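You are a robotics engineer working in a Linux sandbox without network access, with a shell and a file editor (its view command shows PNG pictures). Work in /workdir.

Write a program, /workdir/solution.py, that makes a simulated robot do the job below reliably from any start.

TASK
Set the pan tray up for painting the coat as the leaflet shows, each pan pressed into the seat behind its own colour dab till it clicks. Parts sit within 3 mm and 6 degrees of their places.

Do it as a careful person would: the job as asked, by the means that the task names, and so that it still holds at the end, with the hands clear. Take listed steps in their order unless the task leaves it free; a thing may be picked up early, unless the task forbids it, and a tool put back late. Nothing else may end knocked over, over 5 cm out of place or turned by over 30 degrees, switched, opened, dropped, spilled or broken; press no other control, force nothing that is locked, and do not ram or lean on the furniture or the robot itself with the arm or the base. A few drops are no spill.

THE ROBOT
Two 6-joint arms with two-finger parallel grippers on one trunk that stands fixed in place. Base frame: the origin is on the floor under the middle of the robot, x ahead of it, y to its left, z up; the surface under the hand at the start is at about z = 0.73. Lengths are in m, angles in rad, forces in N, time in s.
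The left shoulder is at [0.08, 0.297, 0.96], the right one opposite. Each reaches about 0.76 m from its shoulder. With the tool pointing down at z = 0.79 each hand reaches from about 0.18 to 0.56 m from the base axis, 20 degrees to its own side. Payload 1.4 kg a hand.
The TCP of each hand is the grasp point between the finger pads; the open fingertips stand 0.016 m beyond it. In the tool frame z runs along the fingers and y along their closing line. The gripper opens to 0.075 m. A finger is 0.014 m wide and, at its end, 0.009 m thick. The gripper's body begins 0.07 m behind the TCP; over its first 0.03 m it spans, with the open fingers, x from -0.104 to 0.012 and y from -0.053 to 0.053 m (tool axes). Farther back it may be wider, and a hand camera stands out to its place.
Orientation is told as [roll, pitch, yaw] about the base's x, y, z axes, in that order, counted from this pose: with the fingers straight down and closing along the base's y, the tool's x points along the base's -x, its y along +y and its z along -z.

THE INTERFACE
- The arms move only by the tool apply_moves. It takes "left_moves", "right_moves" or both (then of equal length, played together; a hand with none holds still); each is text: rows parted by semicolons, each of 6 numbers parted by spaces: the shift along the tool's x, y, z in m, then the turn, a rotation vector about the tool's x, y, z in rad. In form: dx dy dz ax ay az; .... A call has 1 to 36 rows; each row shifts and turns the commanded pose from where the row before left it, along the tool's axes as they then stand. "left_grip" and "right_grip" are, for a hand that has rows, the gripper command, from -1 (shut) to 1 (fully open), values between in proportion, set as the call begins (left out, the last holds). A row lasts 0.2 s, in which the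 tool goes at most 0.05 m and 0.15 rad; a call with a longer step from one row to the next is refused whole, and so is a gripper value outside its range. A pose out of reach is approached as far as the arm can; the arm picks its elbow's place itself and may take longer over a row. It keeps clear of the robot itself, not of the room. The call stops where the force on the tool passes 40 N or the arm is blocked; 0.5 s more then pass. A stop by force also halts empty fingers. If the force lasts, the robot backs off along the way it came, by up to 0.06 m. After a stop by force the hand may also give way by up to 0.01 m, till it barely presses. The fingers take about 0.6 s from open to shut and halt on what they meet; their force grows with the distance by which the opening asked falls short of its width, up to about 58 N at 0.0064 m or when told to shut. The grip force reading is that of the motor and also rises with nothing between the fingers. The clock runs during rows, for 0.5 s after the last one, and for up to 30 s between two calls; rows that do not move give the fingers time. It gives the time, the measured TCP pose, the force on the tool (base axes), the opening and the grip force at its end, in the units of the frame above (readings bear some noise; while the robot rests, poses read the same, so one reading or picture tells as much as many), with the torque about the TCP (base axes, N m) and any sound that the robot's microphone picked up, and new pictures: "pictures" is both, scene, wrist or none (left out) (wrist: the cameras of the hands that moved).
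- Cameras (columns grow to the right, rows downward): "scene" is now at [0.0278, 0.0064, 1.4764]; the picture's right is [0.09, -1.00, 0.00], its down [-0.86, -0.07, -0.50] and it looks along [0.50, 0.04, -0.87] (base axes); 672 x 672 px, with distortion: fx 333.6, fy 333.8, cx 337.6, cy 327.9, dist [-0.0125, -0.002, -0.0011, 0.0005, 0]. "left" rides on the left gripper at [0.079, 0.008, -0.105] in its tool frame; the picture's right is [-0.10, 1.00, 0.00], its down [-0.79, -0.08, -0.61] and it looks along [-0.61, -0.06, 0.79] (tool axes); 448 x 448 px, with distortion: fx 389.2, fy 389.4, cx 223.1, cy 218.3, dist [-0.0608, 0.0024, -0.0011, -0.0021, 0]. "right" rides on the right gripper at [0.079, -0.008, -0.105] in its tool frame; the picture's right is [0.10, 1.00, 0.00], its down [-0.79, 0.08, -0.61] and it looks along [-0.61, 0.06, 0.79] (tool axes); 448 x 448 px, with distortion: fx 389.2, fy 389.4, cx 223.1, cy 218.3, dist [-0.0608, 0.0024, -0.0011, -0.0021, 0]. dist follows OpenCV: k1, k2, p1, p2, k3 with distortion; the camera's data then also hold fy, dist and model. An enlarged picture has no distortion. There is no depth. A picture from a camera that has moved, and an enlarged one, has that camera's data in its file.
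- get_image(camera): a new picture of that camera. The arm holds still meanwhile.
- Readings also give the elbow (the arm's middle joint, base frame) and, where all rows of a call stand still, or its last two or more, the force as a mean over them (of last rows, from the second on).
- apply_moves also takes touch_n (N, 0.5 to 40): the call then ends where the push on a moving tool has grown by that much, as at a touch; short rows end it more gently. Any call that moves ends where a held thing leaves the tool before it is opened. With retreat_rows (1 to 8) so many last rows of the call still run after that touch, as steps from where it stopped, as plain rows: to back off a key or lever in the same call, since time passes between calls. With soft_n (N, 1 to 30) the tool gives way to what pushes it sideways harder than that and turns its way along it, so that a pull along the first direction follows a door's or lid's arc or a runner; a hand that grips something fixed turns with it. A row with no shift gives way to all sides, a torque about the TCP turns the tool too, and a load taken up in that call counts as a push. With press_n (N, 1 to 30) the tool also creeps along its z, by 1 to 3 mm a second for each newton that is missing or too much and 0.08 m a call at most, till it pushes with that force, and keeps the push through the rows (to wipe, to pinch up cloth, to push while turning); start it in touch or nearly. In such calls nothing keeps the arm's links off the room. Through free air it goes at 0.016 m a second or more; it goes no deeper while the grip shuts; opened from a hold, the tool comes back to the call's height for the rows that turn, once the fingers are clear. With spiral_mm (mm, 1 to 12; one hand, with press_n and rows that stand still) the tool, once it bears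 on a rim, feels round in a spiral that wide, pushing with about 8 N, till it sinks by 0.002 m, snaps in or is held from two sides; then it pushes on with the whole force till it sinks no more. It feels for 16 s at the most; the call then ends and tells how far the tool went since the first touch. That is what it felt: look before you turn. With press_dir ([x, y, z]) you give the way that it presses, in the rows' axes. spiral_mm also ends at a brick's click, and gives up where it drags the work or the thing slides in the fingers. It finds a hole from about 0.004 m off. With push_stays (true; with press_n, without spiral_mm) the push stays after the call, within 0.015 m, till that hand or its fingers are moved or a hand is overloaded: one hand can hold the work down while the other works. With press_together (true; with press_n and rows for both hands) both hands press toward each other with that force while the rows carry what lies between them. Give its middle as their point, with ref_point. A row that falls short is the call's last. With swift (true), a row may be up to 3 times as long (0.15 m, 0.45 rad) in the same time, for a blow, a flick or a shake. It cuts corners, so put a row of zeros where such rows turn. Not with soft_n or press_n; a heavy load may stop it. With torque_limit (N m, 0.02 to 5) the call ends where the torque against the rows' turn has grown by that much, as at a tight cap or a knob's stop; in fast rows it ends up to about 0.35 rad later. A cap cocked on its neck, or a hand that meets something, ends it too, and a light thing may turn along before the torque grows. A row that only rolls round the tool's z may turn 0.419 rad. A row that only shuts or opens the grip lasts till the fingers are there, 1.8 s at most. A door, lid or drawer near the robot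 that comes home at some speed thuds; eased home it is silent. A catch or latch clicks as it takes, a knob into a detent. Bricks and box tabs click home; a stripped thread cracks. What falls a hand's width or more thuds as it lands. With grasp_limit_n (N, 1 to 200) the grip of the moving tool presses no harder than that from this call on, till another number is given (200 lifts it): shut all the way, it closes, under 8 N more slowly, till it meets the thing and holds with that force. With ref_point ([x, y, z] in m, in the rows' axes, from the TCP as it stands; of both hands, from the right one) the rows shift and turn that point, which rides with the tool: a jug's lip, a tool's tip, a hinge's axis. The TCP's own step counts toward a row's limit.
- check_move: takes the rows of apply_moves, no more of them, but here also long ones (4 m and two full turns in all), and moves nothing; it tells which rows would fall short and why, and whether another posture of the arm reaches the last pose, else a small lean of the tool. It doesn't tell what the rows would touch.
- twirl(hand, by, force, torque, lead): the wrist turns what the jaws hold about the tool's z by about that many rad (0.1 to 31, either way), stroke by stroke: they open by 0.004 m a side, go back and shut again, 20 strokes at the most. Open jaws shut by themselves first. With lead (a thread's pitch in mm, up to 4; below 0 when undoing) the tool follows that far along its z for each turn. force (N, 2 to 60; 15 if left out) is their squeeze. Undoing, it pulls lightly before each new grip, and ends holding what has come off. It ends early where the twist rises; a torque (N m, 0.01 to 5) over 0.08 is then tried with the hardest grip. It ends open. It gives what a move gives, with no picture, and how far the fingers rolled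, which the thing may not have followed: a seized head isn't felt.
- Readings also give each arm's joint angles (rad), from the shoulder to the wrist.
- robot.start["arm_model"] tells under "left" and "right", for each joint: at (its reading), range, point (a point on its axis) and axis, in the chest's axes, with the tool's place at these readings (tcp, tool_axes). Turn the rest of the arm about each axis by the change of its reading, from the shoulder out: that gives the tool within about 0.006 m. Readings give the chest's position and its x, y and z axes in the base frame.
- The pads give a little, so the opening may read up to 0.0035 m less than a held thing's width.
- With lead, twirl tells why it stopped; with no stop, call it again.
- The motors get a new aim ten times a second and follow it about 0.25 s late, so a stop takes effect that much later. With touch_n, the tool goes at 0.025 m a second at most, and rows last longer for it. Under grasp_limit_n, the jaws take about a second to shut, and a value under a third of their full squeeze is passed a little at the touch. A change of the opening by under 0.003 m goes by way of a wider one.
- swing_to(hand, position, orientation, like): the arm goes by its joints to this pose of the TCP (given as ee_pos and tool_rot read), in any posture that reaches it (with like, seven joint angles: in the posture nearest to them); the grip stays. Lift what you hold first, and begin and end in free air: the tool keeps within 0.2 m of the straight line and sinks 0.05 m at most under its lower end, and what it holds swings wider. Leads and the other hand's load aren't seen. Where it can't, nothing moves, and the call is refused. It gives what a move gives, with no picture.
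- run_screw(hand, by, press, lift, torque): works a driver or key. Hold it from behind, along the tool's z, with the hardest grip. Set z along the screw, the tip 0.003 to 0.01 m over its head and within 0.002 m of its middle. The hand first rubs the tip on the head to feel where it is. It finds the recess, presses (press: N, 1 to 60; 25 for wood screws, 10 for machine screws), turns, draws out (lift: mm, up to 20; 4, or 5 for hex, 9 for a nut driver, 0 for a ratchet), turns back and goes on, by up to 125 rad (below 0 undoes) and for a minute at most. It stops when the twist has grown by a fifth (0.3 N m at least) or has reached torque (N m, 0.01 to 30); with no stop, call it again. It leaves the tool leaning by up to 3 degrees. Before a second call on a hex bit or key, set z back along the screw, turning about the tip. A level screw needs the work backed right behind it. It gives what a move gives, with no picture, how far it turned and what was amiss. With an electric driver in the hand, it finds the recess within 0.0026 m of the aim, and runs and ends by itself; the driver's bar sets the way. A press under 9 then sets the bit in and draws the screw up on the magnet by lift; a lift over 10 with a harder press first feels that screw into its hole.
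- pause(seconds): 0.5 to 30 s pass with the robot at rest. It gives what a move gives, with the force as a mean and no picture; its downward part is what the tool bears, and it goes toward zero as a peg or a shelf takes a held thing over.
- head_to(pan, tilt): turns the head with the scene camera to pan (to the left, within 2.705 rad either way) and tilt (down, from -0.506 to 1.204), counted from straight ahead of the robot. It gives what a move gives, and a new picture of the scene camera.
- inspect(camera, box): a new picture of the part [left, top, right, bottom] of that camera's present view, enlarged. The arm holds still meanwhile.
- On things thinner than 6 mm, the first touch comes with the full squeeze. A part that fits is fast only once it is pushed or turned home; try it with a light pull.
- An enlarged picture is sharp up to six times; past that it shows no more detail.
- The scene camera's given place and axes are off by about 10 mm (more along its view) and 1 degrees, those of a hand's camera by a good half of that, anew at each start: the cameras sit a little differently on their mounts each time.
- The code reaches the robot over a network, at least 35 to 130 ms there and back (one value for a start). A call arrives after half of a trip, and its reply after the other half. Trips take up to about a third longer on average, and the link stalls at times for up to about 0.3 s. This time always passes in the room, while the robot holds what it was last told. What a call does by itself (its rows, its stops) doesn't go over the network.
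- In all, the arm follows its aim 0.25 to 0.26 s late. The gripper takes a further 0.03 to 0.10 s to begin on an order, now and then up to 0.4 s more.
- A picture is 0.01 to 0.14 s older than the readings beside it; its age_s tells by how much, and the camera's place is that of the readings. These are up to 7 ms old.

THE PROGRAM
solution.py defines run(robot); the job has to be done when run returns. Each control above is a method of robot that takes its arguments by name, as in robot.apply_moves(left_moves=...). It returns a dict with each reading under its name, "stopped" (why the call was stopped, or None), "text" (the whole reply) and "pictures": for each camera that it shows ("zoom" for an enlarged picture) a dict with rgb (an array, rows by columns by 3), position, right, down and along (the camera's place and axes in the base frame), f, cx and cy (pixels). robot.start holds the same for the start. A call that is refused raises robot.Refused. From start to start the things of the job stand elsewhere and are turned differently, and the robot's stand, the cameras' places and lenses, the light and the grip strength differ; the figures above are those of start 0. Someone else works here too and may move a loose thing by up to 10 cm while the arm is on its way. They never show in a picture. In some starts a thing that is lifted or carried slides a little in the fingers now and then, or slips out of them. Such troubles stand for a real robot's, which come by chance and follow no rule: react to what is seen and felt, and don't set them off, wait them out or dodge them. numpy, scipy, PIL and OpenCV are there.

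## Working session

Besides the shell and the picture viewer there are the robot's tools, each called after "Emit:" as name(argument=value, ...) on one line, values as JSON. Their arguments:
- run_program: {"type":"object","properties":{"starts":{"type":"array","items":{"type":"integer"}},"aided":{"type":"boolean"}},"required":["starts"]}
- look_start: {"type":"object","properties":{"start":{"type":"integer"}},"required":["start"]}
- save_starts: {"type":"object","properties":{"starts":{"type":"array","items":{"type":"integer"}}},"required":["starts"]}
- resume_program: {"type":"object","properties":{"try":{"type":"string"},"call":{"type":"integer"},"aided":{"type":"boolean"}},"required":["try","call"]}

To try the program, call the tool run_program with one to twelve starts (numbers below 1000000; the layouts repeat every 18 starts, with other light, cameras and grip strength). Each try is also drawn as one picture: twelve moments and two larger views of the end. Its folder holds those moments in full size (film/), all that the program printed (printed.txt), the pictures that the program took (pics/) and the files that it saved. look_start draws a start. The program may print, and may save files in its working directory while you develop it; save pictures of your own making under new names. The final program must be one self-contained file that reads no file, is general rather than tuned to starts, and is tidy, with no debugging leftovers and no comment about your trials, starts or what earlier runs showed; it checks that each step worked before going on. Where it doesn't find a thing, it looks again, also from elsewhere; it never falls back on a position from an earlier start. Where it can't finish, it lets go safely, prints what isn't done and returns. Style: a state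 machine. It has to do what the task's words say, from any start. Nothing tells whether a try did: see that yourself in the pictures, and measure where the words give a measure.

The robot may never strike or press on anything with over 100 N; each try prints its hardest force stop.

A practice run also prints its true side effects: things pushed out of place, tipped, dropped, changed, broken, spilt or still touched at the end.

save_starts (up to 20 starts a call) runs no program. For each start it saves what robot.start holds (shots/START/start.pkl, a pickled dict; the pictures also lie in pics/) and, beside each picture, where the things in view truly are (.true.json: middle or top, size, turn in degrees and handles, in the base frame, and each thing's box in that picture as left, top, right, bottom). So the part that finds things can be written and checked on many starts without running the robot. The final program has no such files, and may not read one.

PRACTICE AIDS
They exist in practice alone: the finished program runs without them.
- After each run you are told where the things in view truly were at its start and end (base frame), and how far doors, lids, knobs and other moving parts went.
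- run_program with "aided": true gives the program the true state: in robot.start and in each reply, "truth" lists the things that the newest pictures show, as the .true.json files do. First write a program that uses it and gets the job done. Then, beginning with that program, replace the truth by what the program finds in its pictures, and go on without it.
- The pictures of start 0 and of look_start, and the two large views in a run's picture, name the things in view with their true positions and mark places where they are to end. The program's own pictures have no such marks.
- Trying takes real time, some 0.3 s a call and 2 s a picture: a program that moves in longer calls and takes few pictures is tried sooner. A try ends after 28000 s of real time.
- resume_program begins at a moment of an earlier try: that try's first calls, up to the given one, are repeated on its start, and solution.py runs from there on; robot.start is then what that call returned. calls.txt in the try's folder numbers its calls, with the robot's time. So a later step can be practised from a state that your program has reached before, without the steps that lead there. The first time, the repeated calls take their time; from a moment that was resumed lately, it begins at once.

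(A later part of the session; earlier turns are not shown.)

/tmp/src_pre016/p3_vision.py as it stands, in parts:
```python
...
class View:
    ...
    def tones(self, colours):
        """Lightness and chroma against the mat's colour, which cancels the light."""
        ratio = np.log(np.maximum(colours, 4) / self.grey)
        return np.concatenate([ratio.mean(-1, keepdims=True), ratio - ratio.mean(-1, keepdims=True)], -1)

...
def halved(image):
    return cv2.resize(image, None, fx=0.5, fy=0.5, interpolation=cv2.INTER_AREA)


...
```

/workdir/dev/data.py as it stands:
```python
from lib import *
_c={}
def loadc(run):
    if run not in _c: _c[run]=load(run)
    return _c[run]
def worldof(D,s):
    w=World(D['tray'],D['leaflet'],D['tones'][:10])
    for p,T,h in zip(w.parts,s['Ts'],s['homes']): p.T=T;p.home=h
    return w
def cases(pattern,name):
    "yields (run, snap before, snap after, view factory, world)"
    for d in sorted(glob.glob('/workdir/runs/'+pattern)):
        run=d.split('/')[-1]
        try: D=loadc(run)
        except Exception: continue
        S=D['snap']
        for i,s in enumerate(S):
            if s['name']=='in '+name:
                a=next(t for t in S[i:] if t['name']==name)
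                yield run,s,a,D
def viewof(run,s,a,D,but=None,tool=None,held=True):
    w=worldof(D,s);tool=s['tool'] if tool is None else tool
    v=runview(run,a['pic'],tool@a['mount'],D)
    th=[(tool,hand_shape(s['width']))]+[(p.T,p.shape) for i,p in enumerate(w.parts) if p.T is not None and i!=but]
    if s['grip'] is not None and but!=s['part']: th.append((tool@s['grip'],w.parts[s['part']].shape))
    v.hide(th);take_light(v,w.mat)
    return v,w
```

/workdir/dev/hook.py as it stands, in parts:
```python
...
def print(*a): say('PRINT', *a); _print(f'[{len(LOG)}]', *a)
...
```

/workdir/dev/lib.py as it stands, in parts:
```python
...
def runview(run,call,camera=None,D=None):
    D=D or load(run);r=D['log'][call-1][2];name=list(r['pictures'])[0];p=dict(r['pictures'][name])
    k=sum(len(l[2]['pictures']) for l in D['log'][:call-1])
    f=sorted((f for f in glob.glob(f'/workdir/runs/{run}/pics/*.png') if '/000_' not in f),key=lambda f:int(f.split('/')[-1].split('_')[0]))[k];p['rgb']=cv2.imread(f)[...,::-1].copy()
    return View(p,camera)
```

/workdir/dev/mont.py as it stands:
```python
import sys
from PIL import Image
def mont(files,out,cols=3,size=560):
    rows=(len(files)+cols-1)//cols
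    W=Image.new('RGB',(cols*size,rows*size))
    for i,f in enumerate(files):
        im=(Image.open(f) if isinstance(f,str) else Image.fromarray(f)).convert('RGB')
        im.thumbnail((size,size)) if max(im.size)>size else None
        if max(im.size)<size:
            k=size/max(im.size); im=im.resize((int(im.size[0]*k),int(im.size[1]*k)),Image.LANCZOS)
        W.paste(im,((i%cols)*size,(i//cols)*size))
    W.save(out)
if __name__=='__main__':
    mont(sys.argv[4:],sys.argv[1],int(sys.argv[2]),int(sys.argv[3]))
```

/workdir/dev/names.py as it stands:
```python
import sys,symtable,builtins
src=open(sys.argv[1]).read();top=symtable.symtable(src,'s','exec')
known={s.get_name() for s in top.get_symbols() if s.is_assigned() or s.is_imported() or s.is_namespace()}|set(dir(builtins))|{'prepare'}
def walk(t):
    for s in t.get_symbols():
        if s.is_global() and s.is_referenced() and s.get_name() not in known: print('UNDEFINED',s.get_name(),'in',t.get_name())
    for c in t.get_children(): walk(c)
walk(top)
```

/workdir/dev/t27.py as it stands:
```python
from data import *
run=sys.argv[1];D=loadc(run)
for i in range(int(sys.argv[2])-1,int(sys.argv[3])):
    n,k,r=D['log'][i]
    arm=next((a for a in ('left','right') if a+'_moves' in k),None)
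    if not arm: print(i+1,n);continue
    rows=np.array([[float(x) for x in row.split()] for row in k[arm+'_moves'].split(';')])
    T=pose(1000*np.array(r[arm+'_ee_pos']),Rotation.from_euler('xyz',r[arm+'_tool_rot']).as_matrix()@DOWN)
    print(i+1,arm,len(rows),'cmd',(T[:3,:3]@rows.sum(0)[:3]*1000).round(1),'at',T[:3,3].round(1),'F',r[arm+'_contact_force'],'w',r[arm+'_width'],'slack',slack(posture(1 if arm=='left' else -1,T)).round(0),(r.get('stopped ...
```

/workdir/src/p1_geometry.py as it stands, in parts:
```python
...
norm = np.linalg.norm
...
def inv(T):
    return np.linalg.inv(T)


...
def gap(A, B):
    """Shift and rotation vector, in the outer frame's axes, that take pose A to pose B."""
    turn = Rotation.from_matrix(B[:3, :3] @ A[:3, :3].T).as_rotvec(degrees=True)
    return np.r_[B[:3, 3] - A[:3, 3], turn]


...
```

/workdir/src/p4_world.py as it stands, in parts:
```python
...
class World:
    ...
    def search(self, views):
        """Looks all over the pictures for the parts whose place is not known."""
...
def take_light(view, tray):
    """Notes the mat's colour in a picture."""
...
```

View /tmp/m.jpg

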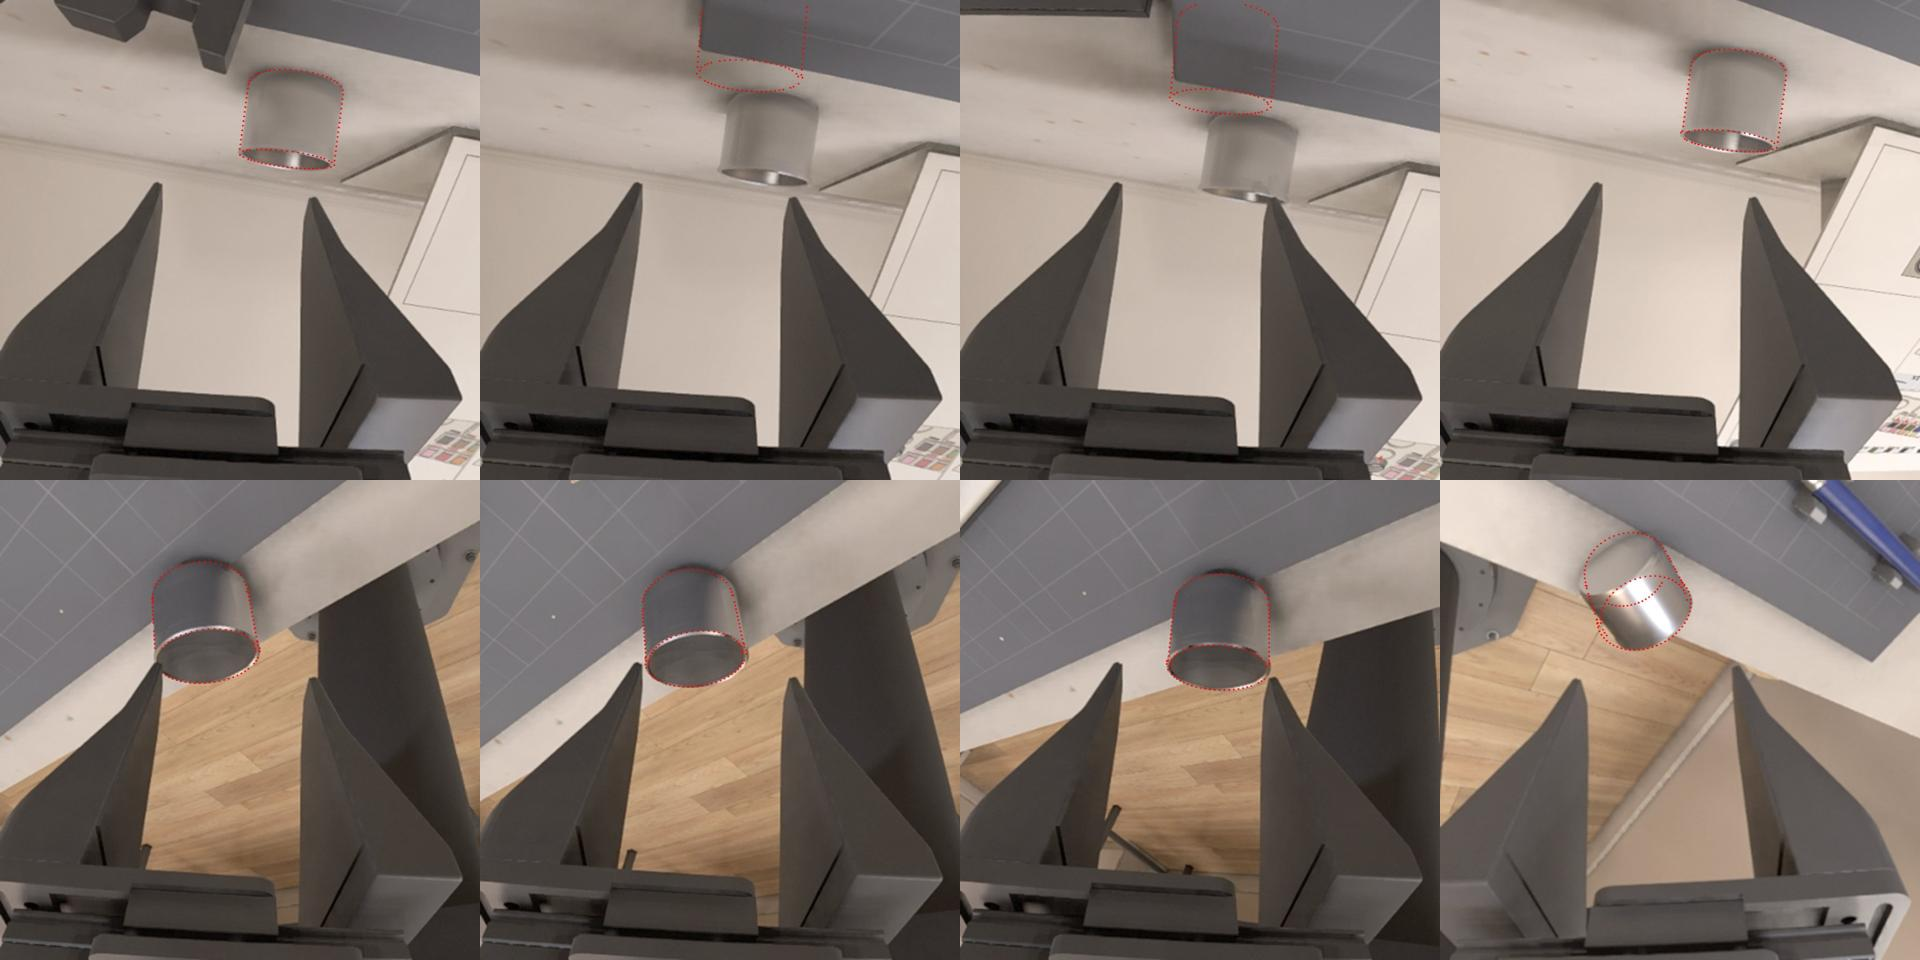

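```bash
cd /workdir/dev; OMP_NUM_THREADS=1 python3 t27.py 019_start5 466 479; cat > t37.py <<'E'
from data import *
D=loadc('019_start5')
for s in D['snap']:
    if 466<=s['call']<=478 and s['name'] in('spot','in recover'):
        leg=s['leg'];T=s['Ts'][s['part']];print(s['name'],s['call'],'part',T[:3,3],T[:3,2],'tool',s['tool'][:3,3],'rel',(inv(s['tool'])@T)[:3,3],(inv(s['tool'])@T)[:3,2],'hold',inv(leg['hold'])[:3,3],inv(leg['hold'])[:3,2],leg['opening'])
E
OMP_NUM_THREADS=1 python3 t37.py
```

```text
466 right 6 cmd [-17.1  50.4 -16.6] at [351.5 -97.7 786.2] F [0.3, 0.2, -0.3] w 0.0521 slack 21.0  
467 get_image
468 right 3 cmd [10.7  6.5  2.2] at [361.5 -90.9 784.5] F [0.8, 1.1, -0.1] w 0.0521 slack 13.0  
469 right 2 cmd [ 1.3 -0.1  1.6] at [361.9 -91.3 785.1] F [1.1, 0.3, -0.9] w 0.0521 slack 13.0  
470 get_image
471 right 4 cmd [  2.3  -2.2 -22.5] at [361.6 -93.5 764.6] F [1.8, 1.2, -1.7] w 0.0521 slack 13.0  
472 right 2 cmd [ 2.8 -0.2 -4. ] at [367.4 -92.9 763. ] F [-1.2, -0.3, 1.1] w 0.0521 slack 14.0  
473 right 2 cmd [-1.6 -0.5 -1.6] at [366.6 -93.5 761.2] F [0.2, -0.3, 0.9] w 0.0521 slack 14.0  
474 right 2 cmd [-1.1 -0.1 -0.6] at [366.4 -93.6 759.9] F [-0.3, -0.2, -0.4] w 0.0521 slack 14.0  
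475 right 2 cmd [-1.  -0.1  0.1] at [366.1 -93.3 759.9] F [-0.5, -0.4, 0.3] w 0.0521 slack 14.0  
476 right 1 cmd [0. 0. 0.] at [362.4 -94.9 759.1] F [0.6, 0.2, 0.5] w 0.0285 slack 14.0  
477 right 1 cmd [0. 0. 0.] at [363.1 -94.2 759.4] F [-1.0, -1.0, 0.8] w 0.0354 slack 14.0  
478 right 5 cmd [ 0.8  1.4 30.8] at [363.4 -94.  787. ] F [-0.5, -1.3, -0.6] w 0.0354 slack 13.0  
479 right 36 cmd [-326.3   -0.1  237.1] at [ 236.5 -415.3  958.3] F [-2.5, 0.7, -1.9] w 0.0354 slack 16.0  
spot 467 part [ 375.34 -108.86  752.01] [-0.45 -0.06  0.89] tool [ 362.15 -121.06  791.43] rel [  6.64 -10.05  41.62] [-0.41  0.19 -0.89] hold [ 0.   0.  14.5] [-0.5   0.   -0.87] 52.0
spot 470 part [ 375.34 -108.86  752.04] [-0.46 -0.02  0.89] tool [ 371.37 -111.8   790.16] rel [ 9.16  8.77 36.28] [-0.53 -0.   -0.85] hold [ 0.   0.  14.5] [-0.5   0.   -0.87] 52.0
in recover 476 part [ 375.34 -108.86  752.04] [-0.46 -0.02  0.89] tool [ 371.91 -115.54  764.18] rel [ 0.75 -2.69 14.  ] [-0.5   0.01 -0.86] hold [ 0.   0.  14.5] [-0.5   0.   -0.87] 52.0
```

```bash
cd /workdir/dev; python3 mont.py /tmp/m.jpg 2 950 ../runs/019_start5/ov_0{514,587}_survey1.jpg; cat > t38.py <<'E'
import glob,re,collections,numpy as np
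S=collections.defaultdict(list)
for f in sorted(glob.glob('/workdir/runs/01[59]_start*/trace.txt')):
    if f.split('/')[-2] in('019_start5','019_start12','015_start6'): continue
    cur=None
    for l in open(f):
        m=re.search(r'== (pan|\w+ dipper|mixing|brush rest|\w+ brush)',l)
        if m: cur=m.group(1).split()[-1]
        m=re.search(r'spot ([\d.]+)',l)
        if m: S[cur].append(float(m.group(1)))
for k,v in S.items(): print(k,len(v),sorted(v)[:14],np.median(v))
E
python3 t38.py
```

```text
pan 215 [0.08, 0.72, 0.77, 0.77, 0.78, 0.78, 0.79, 0.79, 0.79, 0.8, 0.8, 0.8, 0.8, 0.81] 0.94
dipper 69 [0.62, 0.63, 0.63, 0.64, 0.64, 0.64, 0.64, 0.66, 0.66, 0.66, 0.67, 0.67, 0.67, 0.67] 0.72
mixing 18 [0.64, 0.67, 0.71, 0.71, 0.72, 0.74, 0.74, 0.75, 0.76, 0.76, 0.77, 0.79, 0.81, 0.82] 0.76
rest 26 [0.62, 0.65, 0.68, 0.71, 0.74, 0.75, 0.75, 0.76, 0.77, 0.77, 0.77, 0.78, 0.79, 0.8] 0.795
brush 52 [0.68, 0.72, 0.73, 0.75, 0.77, 0.79, 0.79, 0.8, 0.83, 0.83, 0.83, 0.84, 0.84, 0.84] 0.88
```

View /tmp/m.jpg

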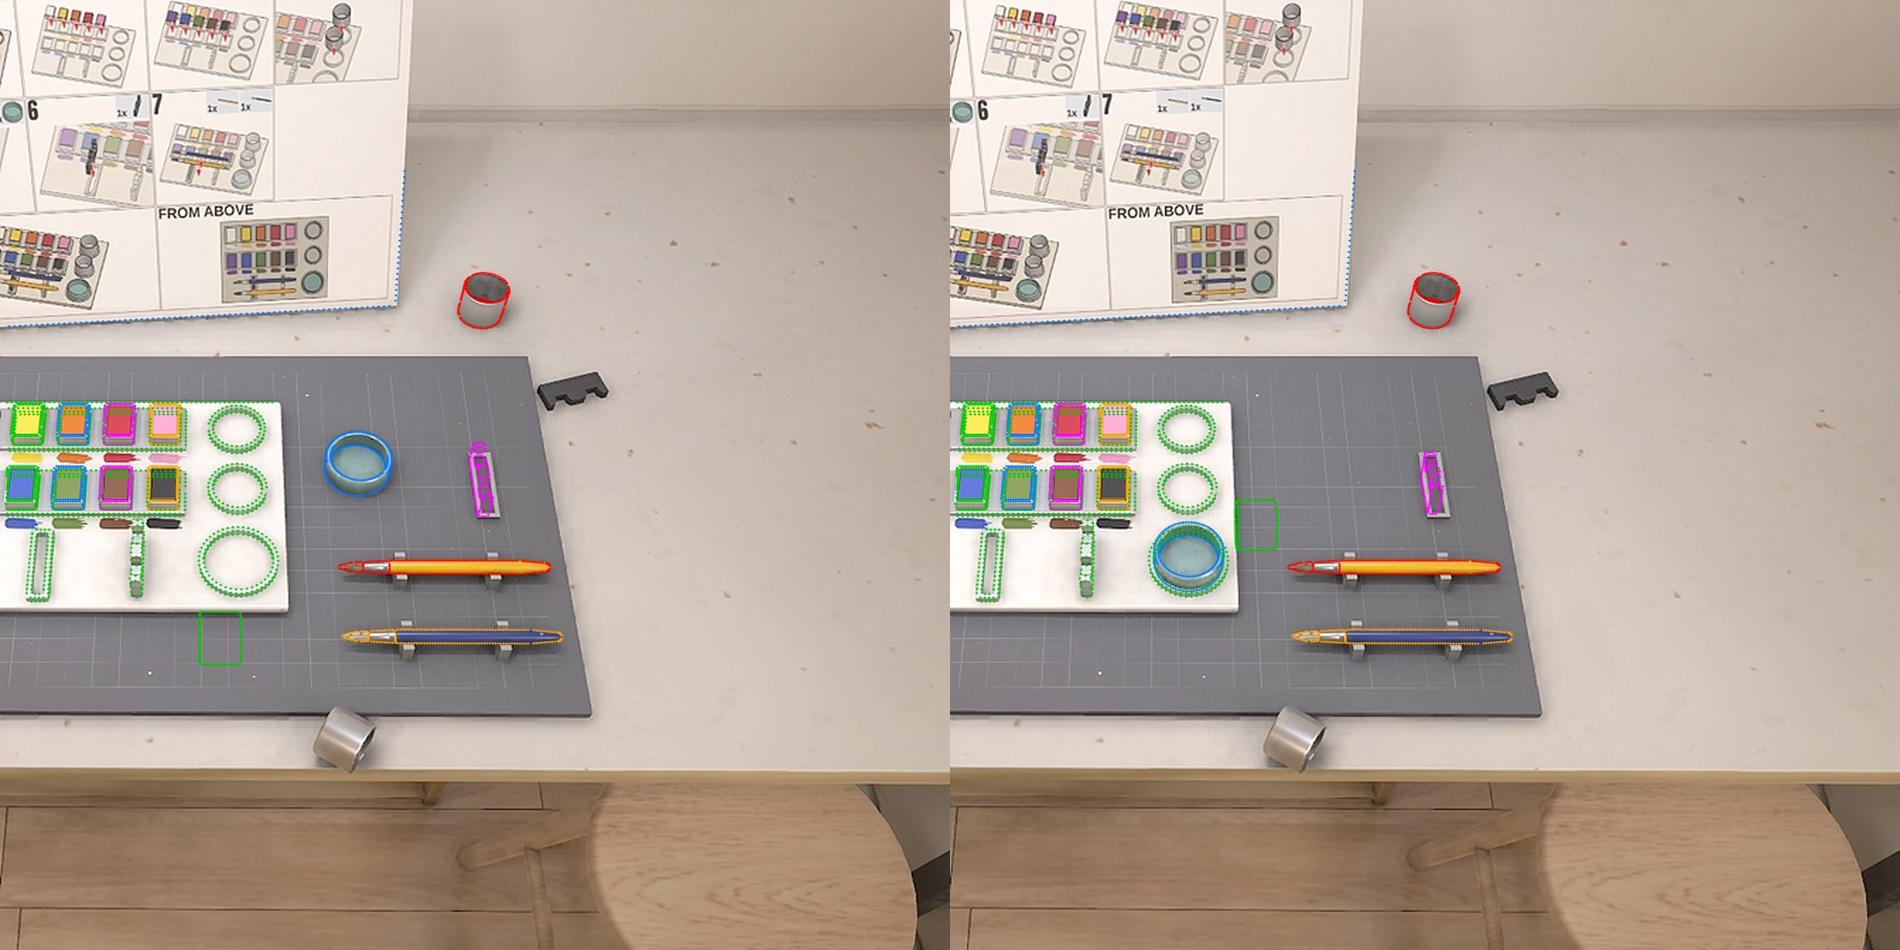

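```bash
cd /workdir; grep -l -E "slipped|left the tool|thud" runs/*/trace.txt | head -20; grep -h -E "slipped|left the|thud" runs/0[01]*/trace.txt | cut -c1-220 | head; echo; grep -h "PRINT" runs/01[3-9]*/trace.txt | sed 's/.*PRINT //; s/^[^:]*: //' | sort | uniq -c | sort -rn | head -20; awk -F'[][ ]' '$2>=10 && $2<=24' runs/019_start3/trace.txt | cut -c1-200;  awk -F'[][ ]' '$2>=30 && $2<=62' runs/019_start4/trace.txt | cut -c1-200
```

```text
     38 the hand's camera does not make out the tray
     35 the left hand does not get to its aim
     30 the left arm has no free way
     17 it does not sit where it was put
     13 it is not where it was
     12 it does not sit in its seat
     12 it does not go into its seat
     11 back dipper is not in its place.
     10 the right hand does not get to its aim
     10 no hand can get hold of it
     10 brush rest is not in its place.
      9 yellow brush is not in its place.
      9 front dipper is not in its place.
      9 blue brush is not in its place.
      8 pan 5 of the front row is not in its place.
      8 pan 4 of the front row is not in its place.
      7 pan 3 of the front row is not in its place.
      7 pan 2 of the front row is not in its place.
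      6 pan 5 of the back row is not in its place.
      6 mixing dish is not in its place.
[10 t59.0]   bearing 0.88 d [ -8.8 -13.4  -1.2   0.1  -2.2   2.1] 
[10 t59.0]   mount [ 1.33 -3.48  1.78]
[10 t59.0] == pan 1 of the back row at [570. 365. 745.] tilt 0: left c14.0 w24/38 lean 30,30 slack 57,59 
[12 t66.0]   spot 0.90 d [-4.7  2.6 -0.5  0.   1.1 -0. ] err [-17.   -9.5   0.5   0.1  -1.1   2.1]
[15 t69.1]   spot 0.08 d [0. 0. 0. 0. 0. 0.] err [-17.   -9.5   0.5   0.1  -1.1   2.1]
[15 t69.1] PRINT pan 1 of the back row: it is not where it was
[17 t72.7]   recover
[20 t77.5] survey tray [541.32  71.05] missing [] doubted []
[20 t77.5] == pan 1 of the back row at [641. 319. 745.] tilt 0: left c25.3 w24/38 lean 40,40 slack 35,78 
[22 t98.2]   spot 0.80 d [-1.  -0.5  0.4  0.5  0.9 -0. ] err [-15.6 -11.5   2.    0.6  -0.2   2.1]
[31 t85.8]   bearing 0.89 d [-0.5 -0.3 -0.5  0.1  0.1  0.1] 
[31 t85.8]   check 0.93 off [ 1.1 -0.2 -1.1 -0.3  2.   0.9] home True
[31 t85.8] == pan 2 of the back row at [413. 172. 745.] tilt 0: left c25.2 w24/38 lean 40,40 slack 50,37 
[33 t92.0]   spot 0.85 d [ 5.2 -4.   1.7  0.7 -1.2  0. ] err [ 7.2 -2.4  3.6  1.1 -1.7 -2.3]
[35 t94.4]   spot 0.81 d [-0.1  0.1  0.4  0.1 -0.1  0. ] err [ 6.8 -2.5  4.   1.2 -1.8 -2.3]
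[42 t101.8]   feel 0.78 w 22.4 grip-plan [-1.6 -0.1  0.1 -0.   0.4 -0. ]
[44 t107.1]   feel 0.94 w 22.4 grip-plan [ 3.3 -0.1  1.4 -0.  15.3 -0.1]
[44 t107.1]   bearing 0.92 d [ 0.   1.4  0.4  0.4 -0.1  0.3] off [-1.9  1.6 25.4  0.1 14.4 -0.1]
[44 t107.1] PRINT pan 2 of the back row: it sits badly in the fingers
[46 t113.9]   recover
[47 t113.9]   feel 0.73 w 22.4 grip-plan [-0.2  0.  -0.1  0.   0.  -0. ]
[59 t127.2]   sink 11 miss [ 0.9 -1.7 -2.5] lead [ -0.3   5.  -12.8] Fz 3.8
```

```bash
cd /workdir; cat > dev/t39.py <<'E'
import glob,re,numpy as np
for f in sorted(glob.glob('/workdir/runs/01[59]_start*/trace.txt')):
    last=None;out=[];cur=None
    for l in open(f):
        m=re.search(r'== (.*) at',l)
        if m: cur=m.group(1);last=np.zeros(6);n=0
        m=re.search(r'^\[(\d+).*feel ([\d.]+).*grip-plan \[(.*)\]',l)
        if m:
            g=np.array(m.group(3).split(),float)
            if n and (np.linalg.norm((g-last)[:3])>1.5 or abs(g[4]-last[4])>3) or not n and np.linalg.norm(g[:3])>3: out.append(f"{m.group(1)} {cur[:9]} n{n} {(g-last)[[0,2,4]].round(1)}")
            last=g;n+=1
    print(f.split('/')[-2],out)
E
python3 dev/t39.py
```

```text
015_start0 ['139 pan 3 of  n7 [ -3.9  -0.7 -12.1]', '162 pan 3 of  n10 [ 0.1  5.1 11.3]', '283 pan 3 of  n26 [  3.7  -6.9 -11.7]', '422 pan 5 of  n2 [2.2 0.1 2.6]', '541 pan 2 of  n0 [-4.6  5.1 -2.5]', '830 pan 4 of  n0 [-4.3  5.1  4.1]', '1243 back dipp n0 [ 2.4 -6.1 -1.9]', '1279 back dipp n0 [ 1.9 -3.8 -0.6]', '1384 back dipp n0 [ 2.  -3.2 -0.5]', '1421 back dipp n0 [-2.2 -4.4 -2. ]', '1437 back dipp n3 [-5.7  6.7  3.2]', '1443 back dipp n5 [ 1.6 -3.   2.8]', '1477 front dip n0 [-3.5  2.8 -2.7]']
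015_start16 ['159 pan 5 of  n2 [ -3.2  -1.8 -14.5]', '259 pan 5 of  n17 [-2.3  9.4 12.5]', '429 pan 3 of  n0 [-7.   8.1 -3.3]']
015_start6 ['74 pan 3 of  n0 [-4.1  2.9  1.3]', '95 pan 3 of  n3 [ 2.  -1.8 -2. ]', '229 pan 2 of  n0 [-4.6  5.5 -5.8]', '537 pan 4 of  n0 [-1.5 -4.4 -1.2]', '568 pan 4 of  n6 [ -2.5  -2.8 -11.6]', '691 pan 4 of  n26 [1.3 1.7 6.3]', '729 pan 4 of  n2 [ -2.7  -3.4 -16.9]', '792 pan 4 of  n12 [ 1.9  3.5 16.5]', '803 pan 4 of  n14 [ -1.   -5.1 -17.4]']
015_start8 ['21 pan 1 of  n1 [-2.   0.9  5.3]', '63 pan 2 of  n0 [ -1.5  -3.8 -12.2]', '69 pan 2 of  n2 [ 1.   4.2 11.2]', '265 pan 3 of  n0 [-6.   7.9 -3.9]']
019_start1 ['22 pan 1 of  n1 [1.  2.7 2.5]', '266 pan 1 of  n0 [-1.4 -3.7  0.3]', '425 back dipp n1 [-1.4 -3.6 -4.2]', '558 brush res n1 [ 2.6 -1.2  7.9]']
019_start10 ['434 pan 4 of  n0 [1.1 3.  0. ]', '612 front dip n1 [ 2.2 -4.1 -0.2]', '680 brush res n0 [ 3.  -4.3  0.9]']
019_start12 []
019_start3 ['575 blue brus n2 [ 2.5 -0.8 -2.8]', '626 yellow br n3 [-0.1  2.8 -0.2]']
019_start4 ['44 pan 2 of  n1 [ 4.9  1.3 14.9]', '47 pan 2 of  n2 [ -3.5  -1.5 -15.3]', '84 pan 2 of  n2 [-2.4  1.4 -2.6]', '404 pan 5 of  n0 [ 0.7 -3.2 -0.4]', '651 blue brus n1 [ 2.1  0.1 -3.2]', '713 yellow br n0 [ 4.3 -3.6 -0.7]', '715 yellow br n1 [-0.9  2.3 -1.6]', '752 yellow br n1 [ 0.   1.7 -3.2]']
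019_start5 ['689 blue brus n0 [-3.7  5.5 -6.5]', '710 blue brus n3 [-0.6  1.2 -6.6]', '729 yellow br n1 [ 3.5 -0.5 -2.1]', '772 yellow br n0 [ 2.6  4.4 -8.7]', '790 yellow br n3 [-0.3  1.6 -3.1]']
019_start7 ['206 pan 3 of  n1 [0.5 1.7 0.5]', '422 front dip n22 [-0.8  2.   1.6]']
019_start9 ['266 pan 3 of  n1 [ 1.1 -0.9 -3.8]', '377 front dip n0 [-1.5  3.1 -1.2]']
```

```bash
cd /workdir/dev; OMP_NUM_THREADS=1 python3 t27.py 019_start10 782 802; awk -F'[][ ]' '$2>=781 && $2<=802' ../runs/019_start10/trace.txt | cut -c1-200;  OMP_NUM_THREADS=1 python3 t27.py 019_start7 549 569; awk -F'[][ ]' '$2>=549 && $2<=569' ../runs/019_start7/trace.txt | cut -c1-200
```

```text
782 right 3 cmd [ -2.6   0.4 -10.6] at [452.2   7.9 795.8] F [-0.5, -0.9, 0.3] w 0.0084 slack 31.0  
783 right 2 cmd [-1.2 -0.2 -1.6] at [450.2   8.3 792.1] F [-1.5, -1.8, 0.6] w 0.0084 slack 30.0  
784 get_image
785 right 2 cmd [-0.4 -0.1 -2. ] at [450.6   7.9 791. ] F [3.5, 4.2, 0.3] w 0.0084 slack 31.0  
786 right 2 cmd [-0.6  0.1 -2. ] at [449.4   7.9 789.3] F [0.6, 0.7, 0.3] w 0.0084 slack 32.0  
787 right 2 cmd [ 0.1  0.1 -2. ] at [448.9   7.2 787.8] F [-0.1, 0.2, 0.3] w 0.0084 slack 32.0  
788 right 2 cmd [ 0.3  0.5 -2. ] at [449.    7.4 786.4] F [-1.1, -0.3, 0.2] w 0.0084 slack 32.0  
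789 right 2 cmd [ 0.3  0.4 -2. ] at [449.1   7.7 783.4] F [-1.7, -1.7, 0.3] w 0.0084 slack 32.0  
790 right 2 cmd [ 0.2  0.2 -2. ] at [449.5   7.9 782.6] F [-1.2, -1.2, 1.7] w 0.0084 slack 32.0  
791 right 2 cmd [ 0.   0.1 -2. ] at [449.9   7.8 782.3] F [-1.8, -0.9, 1.6] w 0.0084 slack 31.0  
792 right 2 cmd [-0.2  0.1 -2. ] at [449.8   9.2 782.9] F [3.6, 6.5, 1.3] w 0.0084 slack 31.0  
793 right 2 cmd [-0.2 -0.6 -2. ] at [450.2   8.2 782. ] F [-1.6, -1.0, 2.3] w 0.0084 slack 31.0  
794 right 2 cmd [-0.4 -0.1 -2. ] at [450.    8.5 782. ] F [0.9, 1.9, 4.2] w 0.0084 slack 31.0  
795 right 2 cmd [-0.2 -0.2 -3. ] at [450.4   7.8 781.7] F [1.1, 1.9, 4.6] w 0.0084 slack 34.0  
796 right 2 cmd [-0.5  0.1 -3. ] at [450.2   8.1 781.6] F [-0.4, -0.2, 4.6] w 0.0084 slack 33.0  
797 get_image
798 right 3 cmd [ 2.1  0.2 11.3] at [451.3   7.5 782.8] F [2.1, 2.0, -0.5] w 0.0084 slack 33.0  
799 right 1 cmd [0. 0. 0.] at [454.4  10.4 783.9] F [2.1, 1.7, 2.2] w 0.022 slack 33.0  
800 right 6 cmd [ 2.7  0.2 36. ] at [452.4   6.7 807.7] F [0.6, 0.8, 0.0] w 0.0221 slack 27.0  
801 right 2 cmd [0.  0.  7.2] at [452.5   7.  815.2] F [-0.7, 0.2, -0.1] w 0.0221 slack 25.0  
802 get_image
[781 t1182.4]   feel 0.91 w 8.4 grip-plan [-0.1  0.1 -0.2 -0.  -0.2  0.1]
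[781 t1182.4]   bearing 0.93 d [ 1.3 -0.3 -2.   0.4  0.   0. ] off [ 3.  -0.3 21.8  0.5 -0.   0.6]
[784 t1186.1]   feel 0.85 w 8.4 grip-plan [-0.2  0.1 -0.2 -0.  -0.3  0.1]
[784 t1186.1]   bearing 0.91 d [ 0.4 -0.4  0.1  0.  -0.1  0. ] off [ 0.7  0.2  9.4 -0.1  0.  -0.1]
[796 t1199.5]   sink 12 miss [ 0.7  0.  -1.1] lead [ -2.7  -0.1 -15.3] Fz 4.6
[797 t1199.5]   feel 0.89 w 8.4 grip-plan [-0.2 -0.  -0.2 -0.  -0.3  0.2]
[797 t1199.5]   bearing 0.90 d [-0.8  1.   1.  -0.1 -0.   0.1] off [ 0.1  1.  -0.1  0.1 -0.   0.1]
[798 t1201.6]   pressed: clicked False offers 0
[802 t1205.6]   bearing 0.91 d [-0.3  0.8 -1.1  0.   0.1  0.2] 
[802 t1205.6]   check 0.83 off [ 0.4  1.5 -0.   0.  -0.   0.4] home True
[802 t1205.6] == yellow brush at [ 425. -269.  751.] tilt 1: right c2.6 w10/24 lean 1,10 slack 40,40 
549 right 2 cmd [-0.2  1.7 -0.5] at [345.8  65.8 796.5] F [-3.9, -7.2, 0.3] w 0.0084 slack 26.0  
550 get_image
551 right 2 cmd [-0.7 -0.2 -2. ] at [345.7  65.7 794.7] F [0.6, -0.3, 1.0] w 0.0084 slack 26.0  
552 right 2 cmd [-0.6 -0.1 -2. ] at [345.2  66.  793.8] F [-0.3, 1.1, 0.7] w 0.0084 slack 26.0  
553 right 2 cmd [-0.4 -0.3 -2. ] at [343.5  64.6 788.1] F [0.5, 1.7, -0.4] w 0.0084 slack 28.0  
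554 right 2 cmd [ 0.6  0.5 -2. ] at [343.9  64.7 787.9] F [-0.7, -0.6, 0.3] w 0.0084 slack 28.0  
555 right 2 cmd [ 0.3  0.4 -2. ] at [344.3  65.1 787.7] F [-0.7, -1.3, 0.4] w 0.0084 slack 28.0  
556 right 2 cmd [ 0.1  0.2 -2. ] at [345.1  66.5 786. ] F [-1.3, -0.7, 1.0] w 0.0084 slack 28.0  
557 right 2 cmd [-0.3 -0.6 -2. ] at [345.2  66.9 785.5] F [0.3, -0.1, 2.6] w 0.0084 slack 28.0  
558 right 2 cmd [-0.4 -0.8 -2. ] at [345.2  66.9 785.5] F [1.4, 2.0, 2.3] w 0.0084 slack 28.0  
559 right 2 cmd [-0.4 -0.8 -2. ] at [345.   66.6 785.4] F [0.0, 0.4, 3.9] w 0.0084 slack 28.0  
560 right 2 cmd [-0.3 -0.6 -2. ] at [344.9  66.6 785.4] F [1.3, 1.7, 3.9] w 0.0084 slack 29.0  
561 right 2 cmd [-0.2 -0.6 -2. ] at [345.   66.5 785.3] F [1.3, 0.6, 3.8] w 0.0084 slack 28.0  
562 right 2 cmd [-0.3 -0.6 -3. ] at [345.2  66.2 784.5] F [1.1, 2.6, 4.4] w 0.0084 slack 28.0  
563 right 2 cmd [-0.4 -0.4 -3. ] at [344.8  66.5 784.4] F [0.8, 1.0, 5.3] w 0.0084 slack 28.0  
564 get_image
565 right 3 cmd [ 1.2  2.9 11.9] at [344.7  65.9 784.9] F [-3.2, -5.7, 1.2] w 0.0084 slack 28.0  
566 right 1 cmd [0. 0. 0.] at [344.6  65.8 783.9] F [-0.6, -2.2, 0.8] w 0.0225 slack 28.0  
567 right 6 cmd [ 0.6  0.5 35.4] at [344.   64.5 809.1] F [-0.2, -0.4, -0.5] w 0.0225 slack 22.0  
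568 right 2 cmd [ 0.  -0.   5.7] at [343.8  64.4 814.4] F [0.4, -1.1, -0.9] w 0.0225 slack 21.0  
569 get_image
[550 t759.0]   feel 0.93 w 8.4 grip-plan [-0.   0.3  0.5 -0.  -0.1 -0.2]
[550 t759.0]   bearing 0.87 d [ 1.3 -0.1  0.3  0.1 -0.1  0. ] off [ 1.3  0.3 11.  -0.3  0.  -0.1]
[563 t773.5]   sink 13 miss [ 0.3  1.  -1.1] lead [ -1.5  -3.7 -15.7] Fz 5.3
[564 t773.5]   feel 0.91 w 8.4 grip-plan [ 0.   0.4  0.5 -0.  -0.1 -0.4]
[564 t773.5]   bearing 0.89 d [-0.9 -0.6  0.6 -0.2  0.3  0.1] off [-0.7  0.4 -0.5  0.1 -0.   0.2]
[565 t776.0]   pressed: clicked False offers 0
[569 t779.7]   bearing 0.89 d [-0.1  0.9 -1.5  0.2 -0.  -0.1] 
[569 t779.7]   check 0.91 off [-0.6  1.5 -0.   0.  -0.   0. ] home True
[569 t779.7] == yellow brush at [ 324. -221.  751.] tilt 1: right c2.3 w10/24 lean 1,0 slack 43,33 
```

```bash
cd /workdir/dev; cat > t40.py <<'E'
from data import *
def zoom(run,call,D):
    v=runview(run,call,None,D);v.camera=D['mend']@v.told;take_light(v,D['tray']);return v
ims=[]
for run,c in (('019_start5',514),('019_start12',61),('019_start10',None)):
    D=loadc(run)
    if c is None: c=[i+1 for i,l in enumerate(D['log']) if l[0]=='inspect'][-1]
    for k in (1,0):
        a,b=zoom(run,5-k,D),zoom(run,c-k,D)
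        ch=norm(a.tones(halved(a.smooth))-b.tones(halved(b.smooth)),axis=2);ch=cv2.blur(ch,(3,3))
        print(run,np.percentile(ch,[50,90]),gap(a.camera,b.camera),a.grey,b.grey)
        im=np.uint8(np.clip(ch*600,0,255))[...,None].repeat(3,2);im[ch>0.12,0]=255;im[ch>0.12,2]=0
        ims.append(im)
mont(ims,'/tmp/m.jpg',3,600)
E
OMP_NUM_THREADS=1 python3 t40.py
```

```text
019_start5 [0.05 0.32] [0. 0. 0. 0. 0. 0.] [98.58 94.52 99.2 ] [ 99.16  95.38 100.11]
019_start5 [0.01 0.03] [0. 0. 0. 0. 0. 0.] [93.76 91.19 95.72] [94.5  91.91 96.36]
019_start12 [0.02 0.12] [0. 0. 0. 0. 0. 0.] [96.09 87.31 85.86] [96.54 88.37 86.75]
019_start12 [0.01 0.02] [0. 0. 0. 0. 0. 0.] [93.57 86.66 86.01] [93.72 86.86 86.18]
019_start10 [0.03 0.32] [0. 0. 0. 0. 0. 0.] [98.7  92.95 95.68] [98.51 92.91 95.63]
019_start10 [0.01 0.21] [0. 0. 0. 0. 0. 0.] [95.47 90.49 93.64] [95.98 91.05 94.2 ]
```

View /tmp/m.jpg

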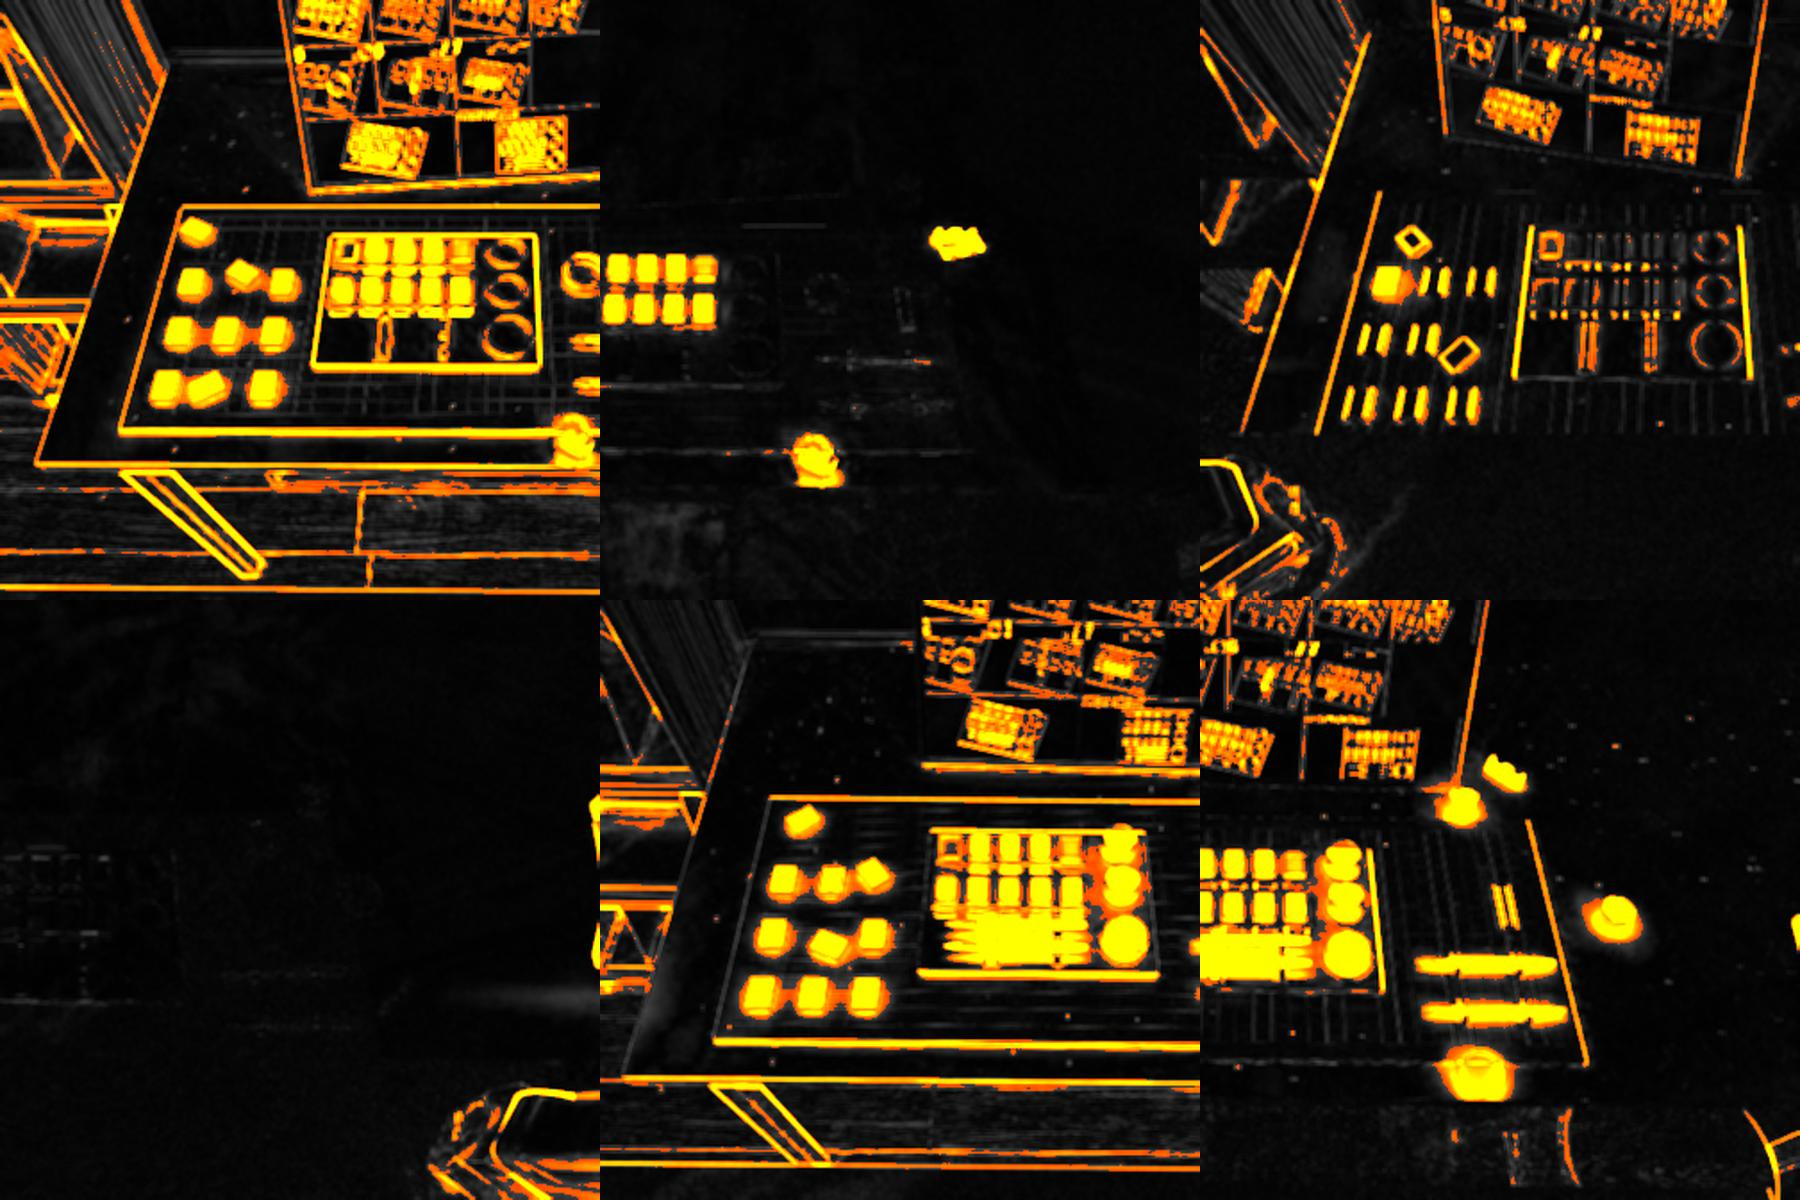

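```bash
cd /workdir; wc -l src/*.py; cat build.sh; cat src/p1.py src/p2.py
```

```text
  216 src/p1_geometry.py
  119 src/p2_shapes.py
  250 src/p3_vision.py
  317 src/p4_world.py
  234 src/p5_arm.py
  155 src/p6_plan.py
  458 src/p7_job.py
 1749 total
#!/bin/bash
# build.sh [final | extra-file]
cd /workdir
if [ "$1" = final ]; then cat src/p*.py > solution.py; else cat src/p*.py dev/hook.py $1 > solution.py; fi
OMP_NUM_THREADS=1 python3 solution.py && python3 dev/names.py solution.py && wc -l solution.pycat: src/p1.py: No such file or directory
cat: src/p2.py: No such file or directory
```

```bash
cd /workdir; cat src/p3.py
```

```text
cat: src/p3.py: No such file or directory
```

```bash
cd /workdir; cat src/p4.py
```

```text
cat: src/p4.py: No such file or directory
```

```bash
cd /workdir; cat src/p5.py src/p6.py
```

```text
cat: src/p5.py: No such file or directory
cat: src/p6.py: No such file or directory
```

```bash
cd /workdir; cat src/p7.py
```

```text
cat: src/p7.py: No such file or directory
```

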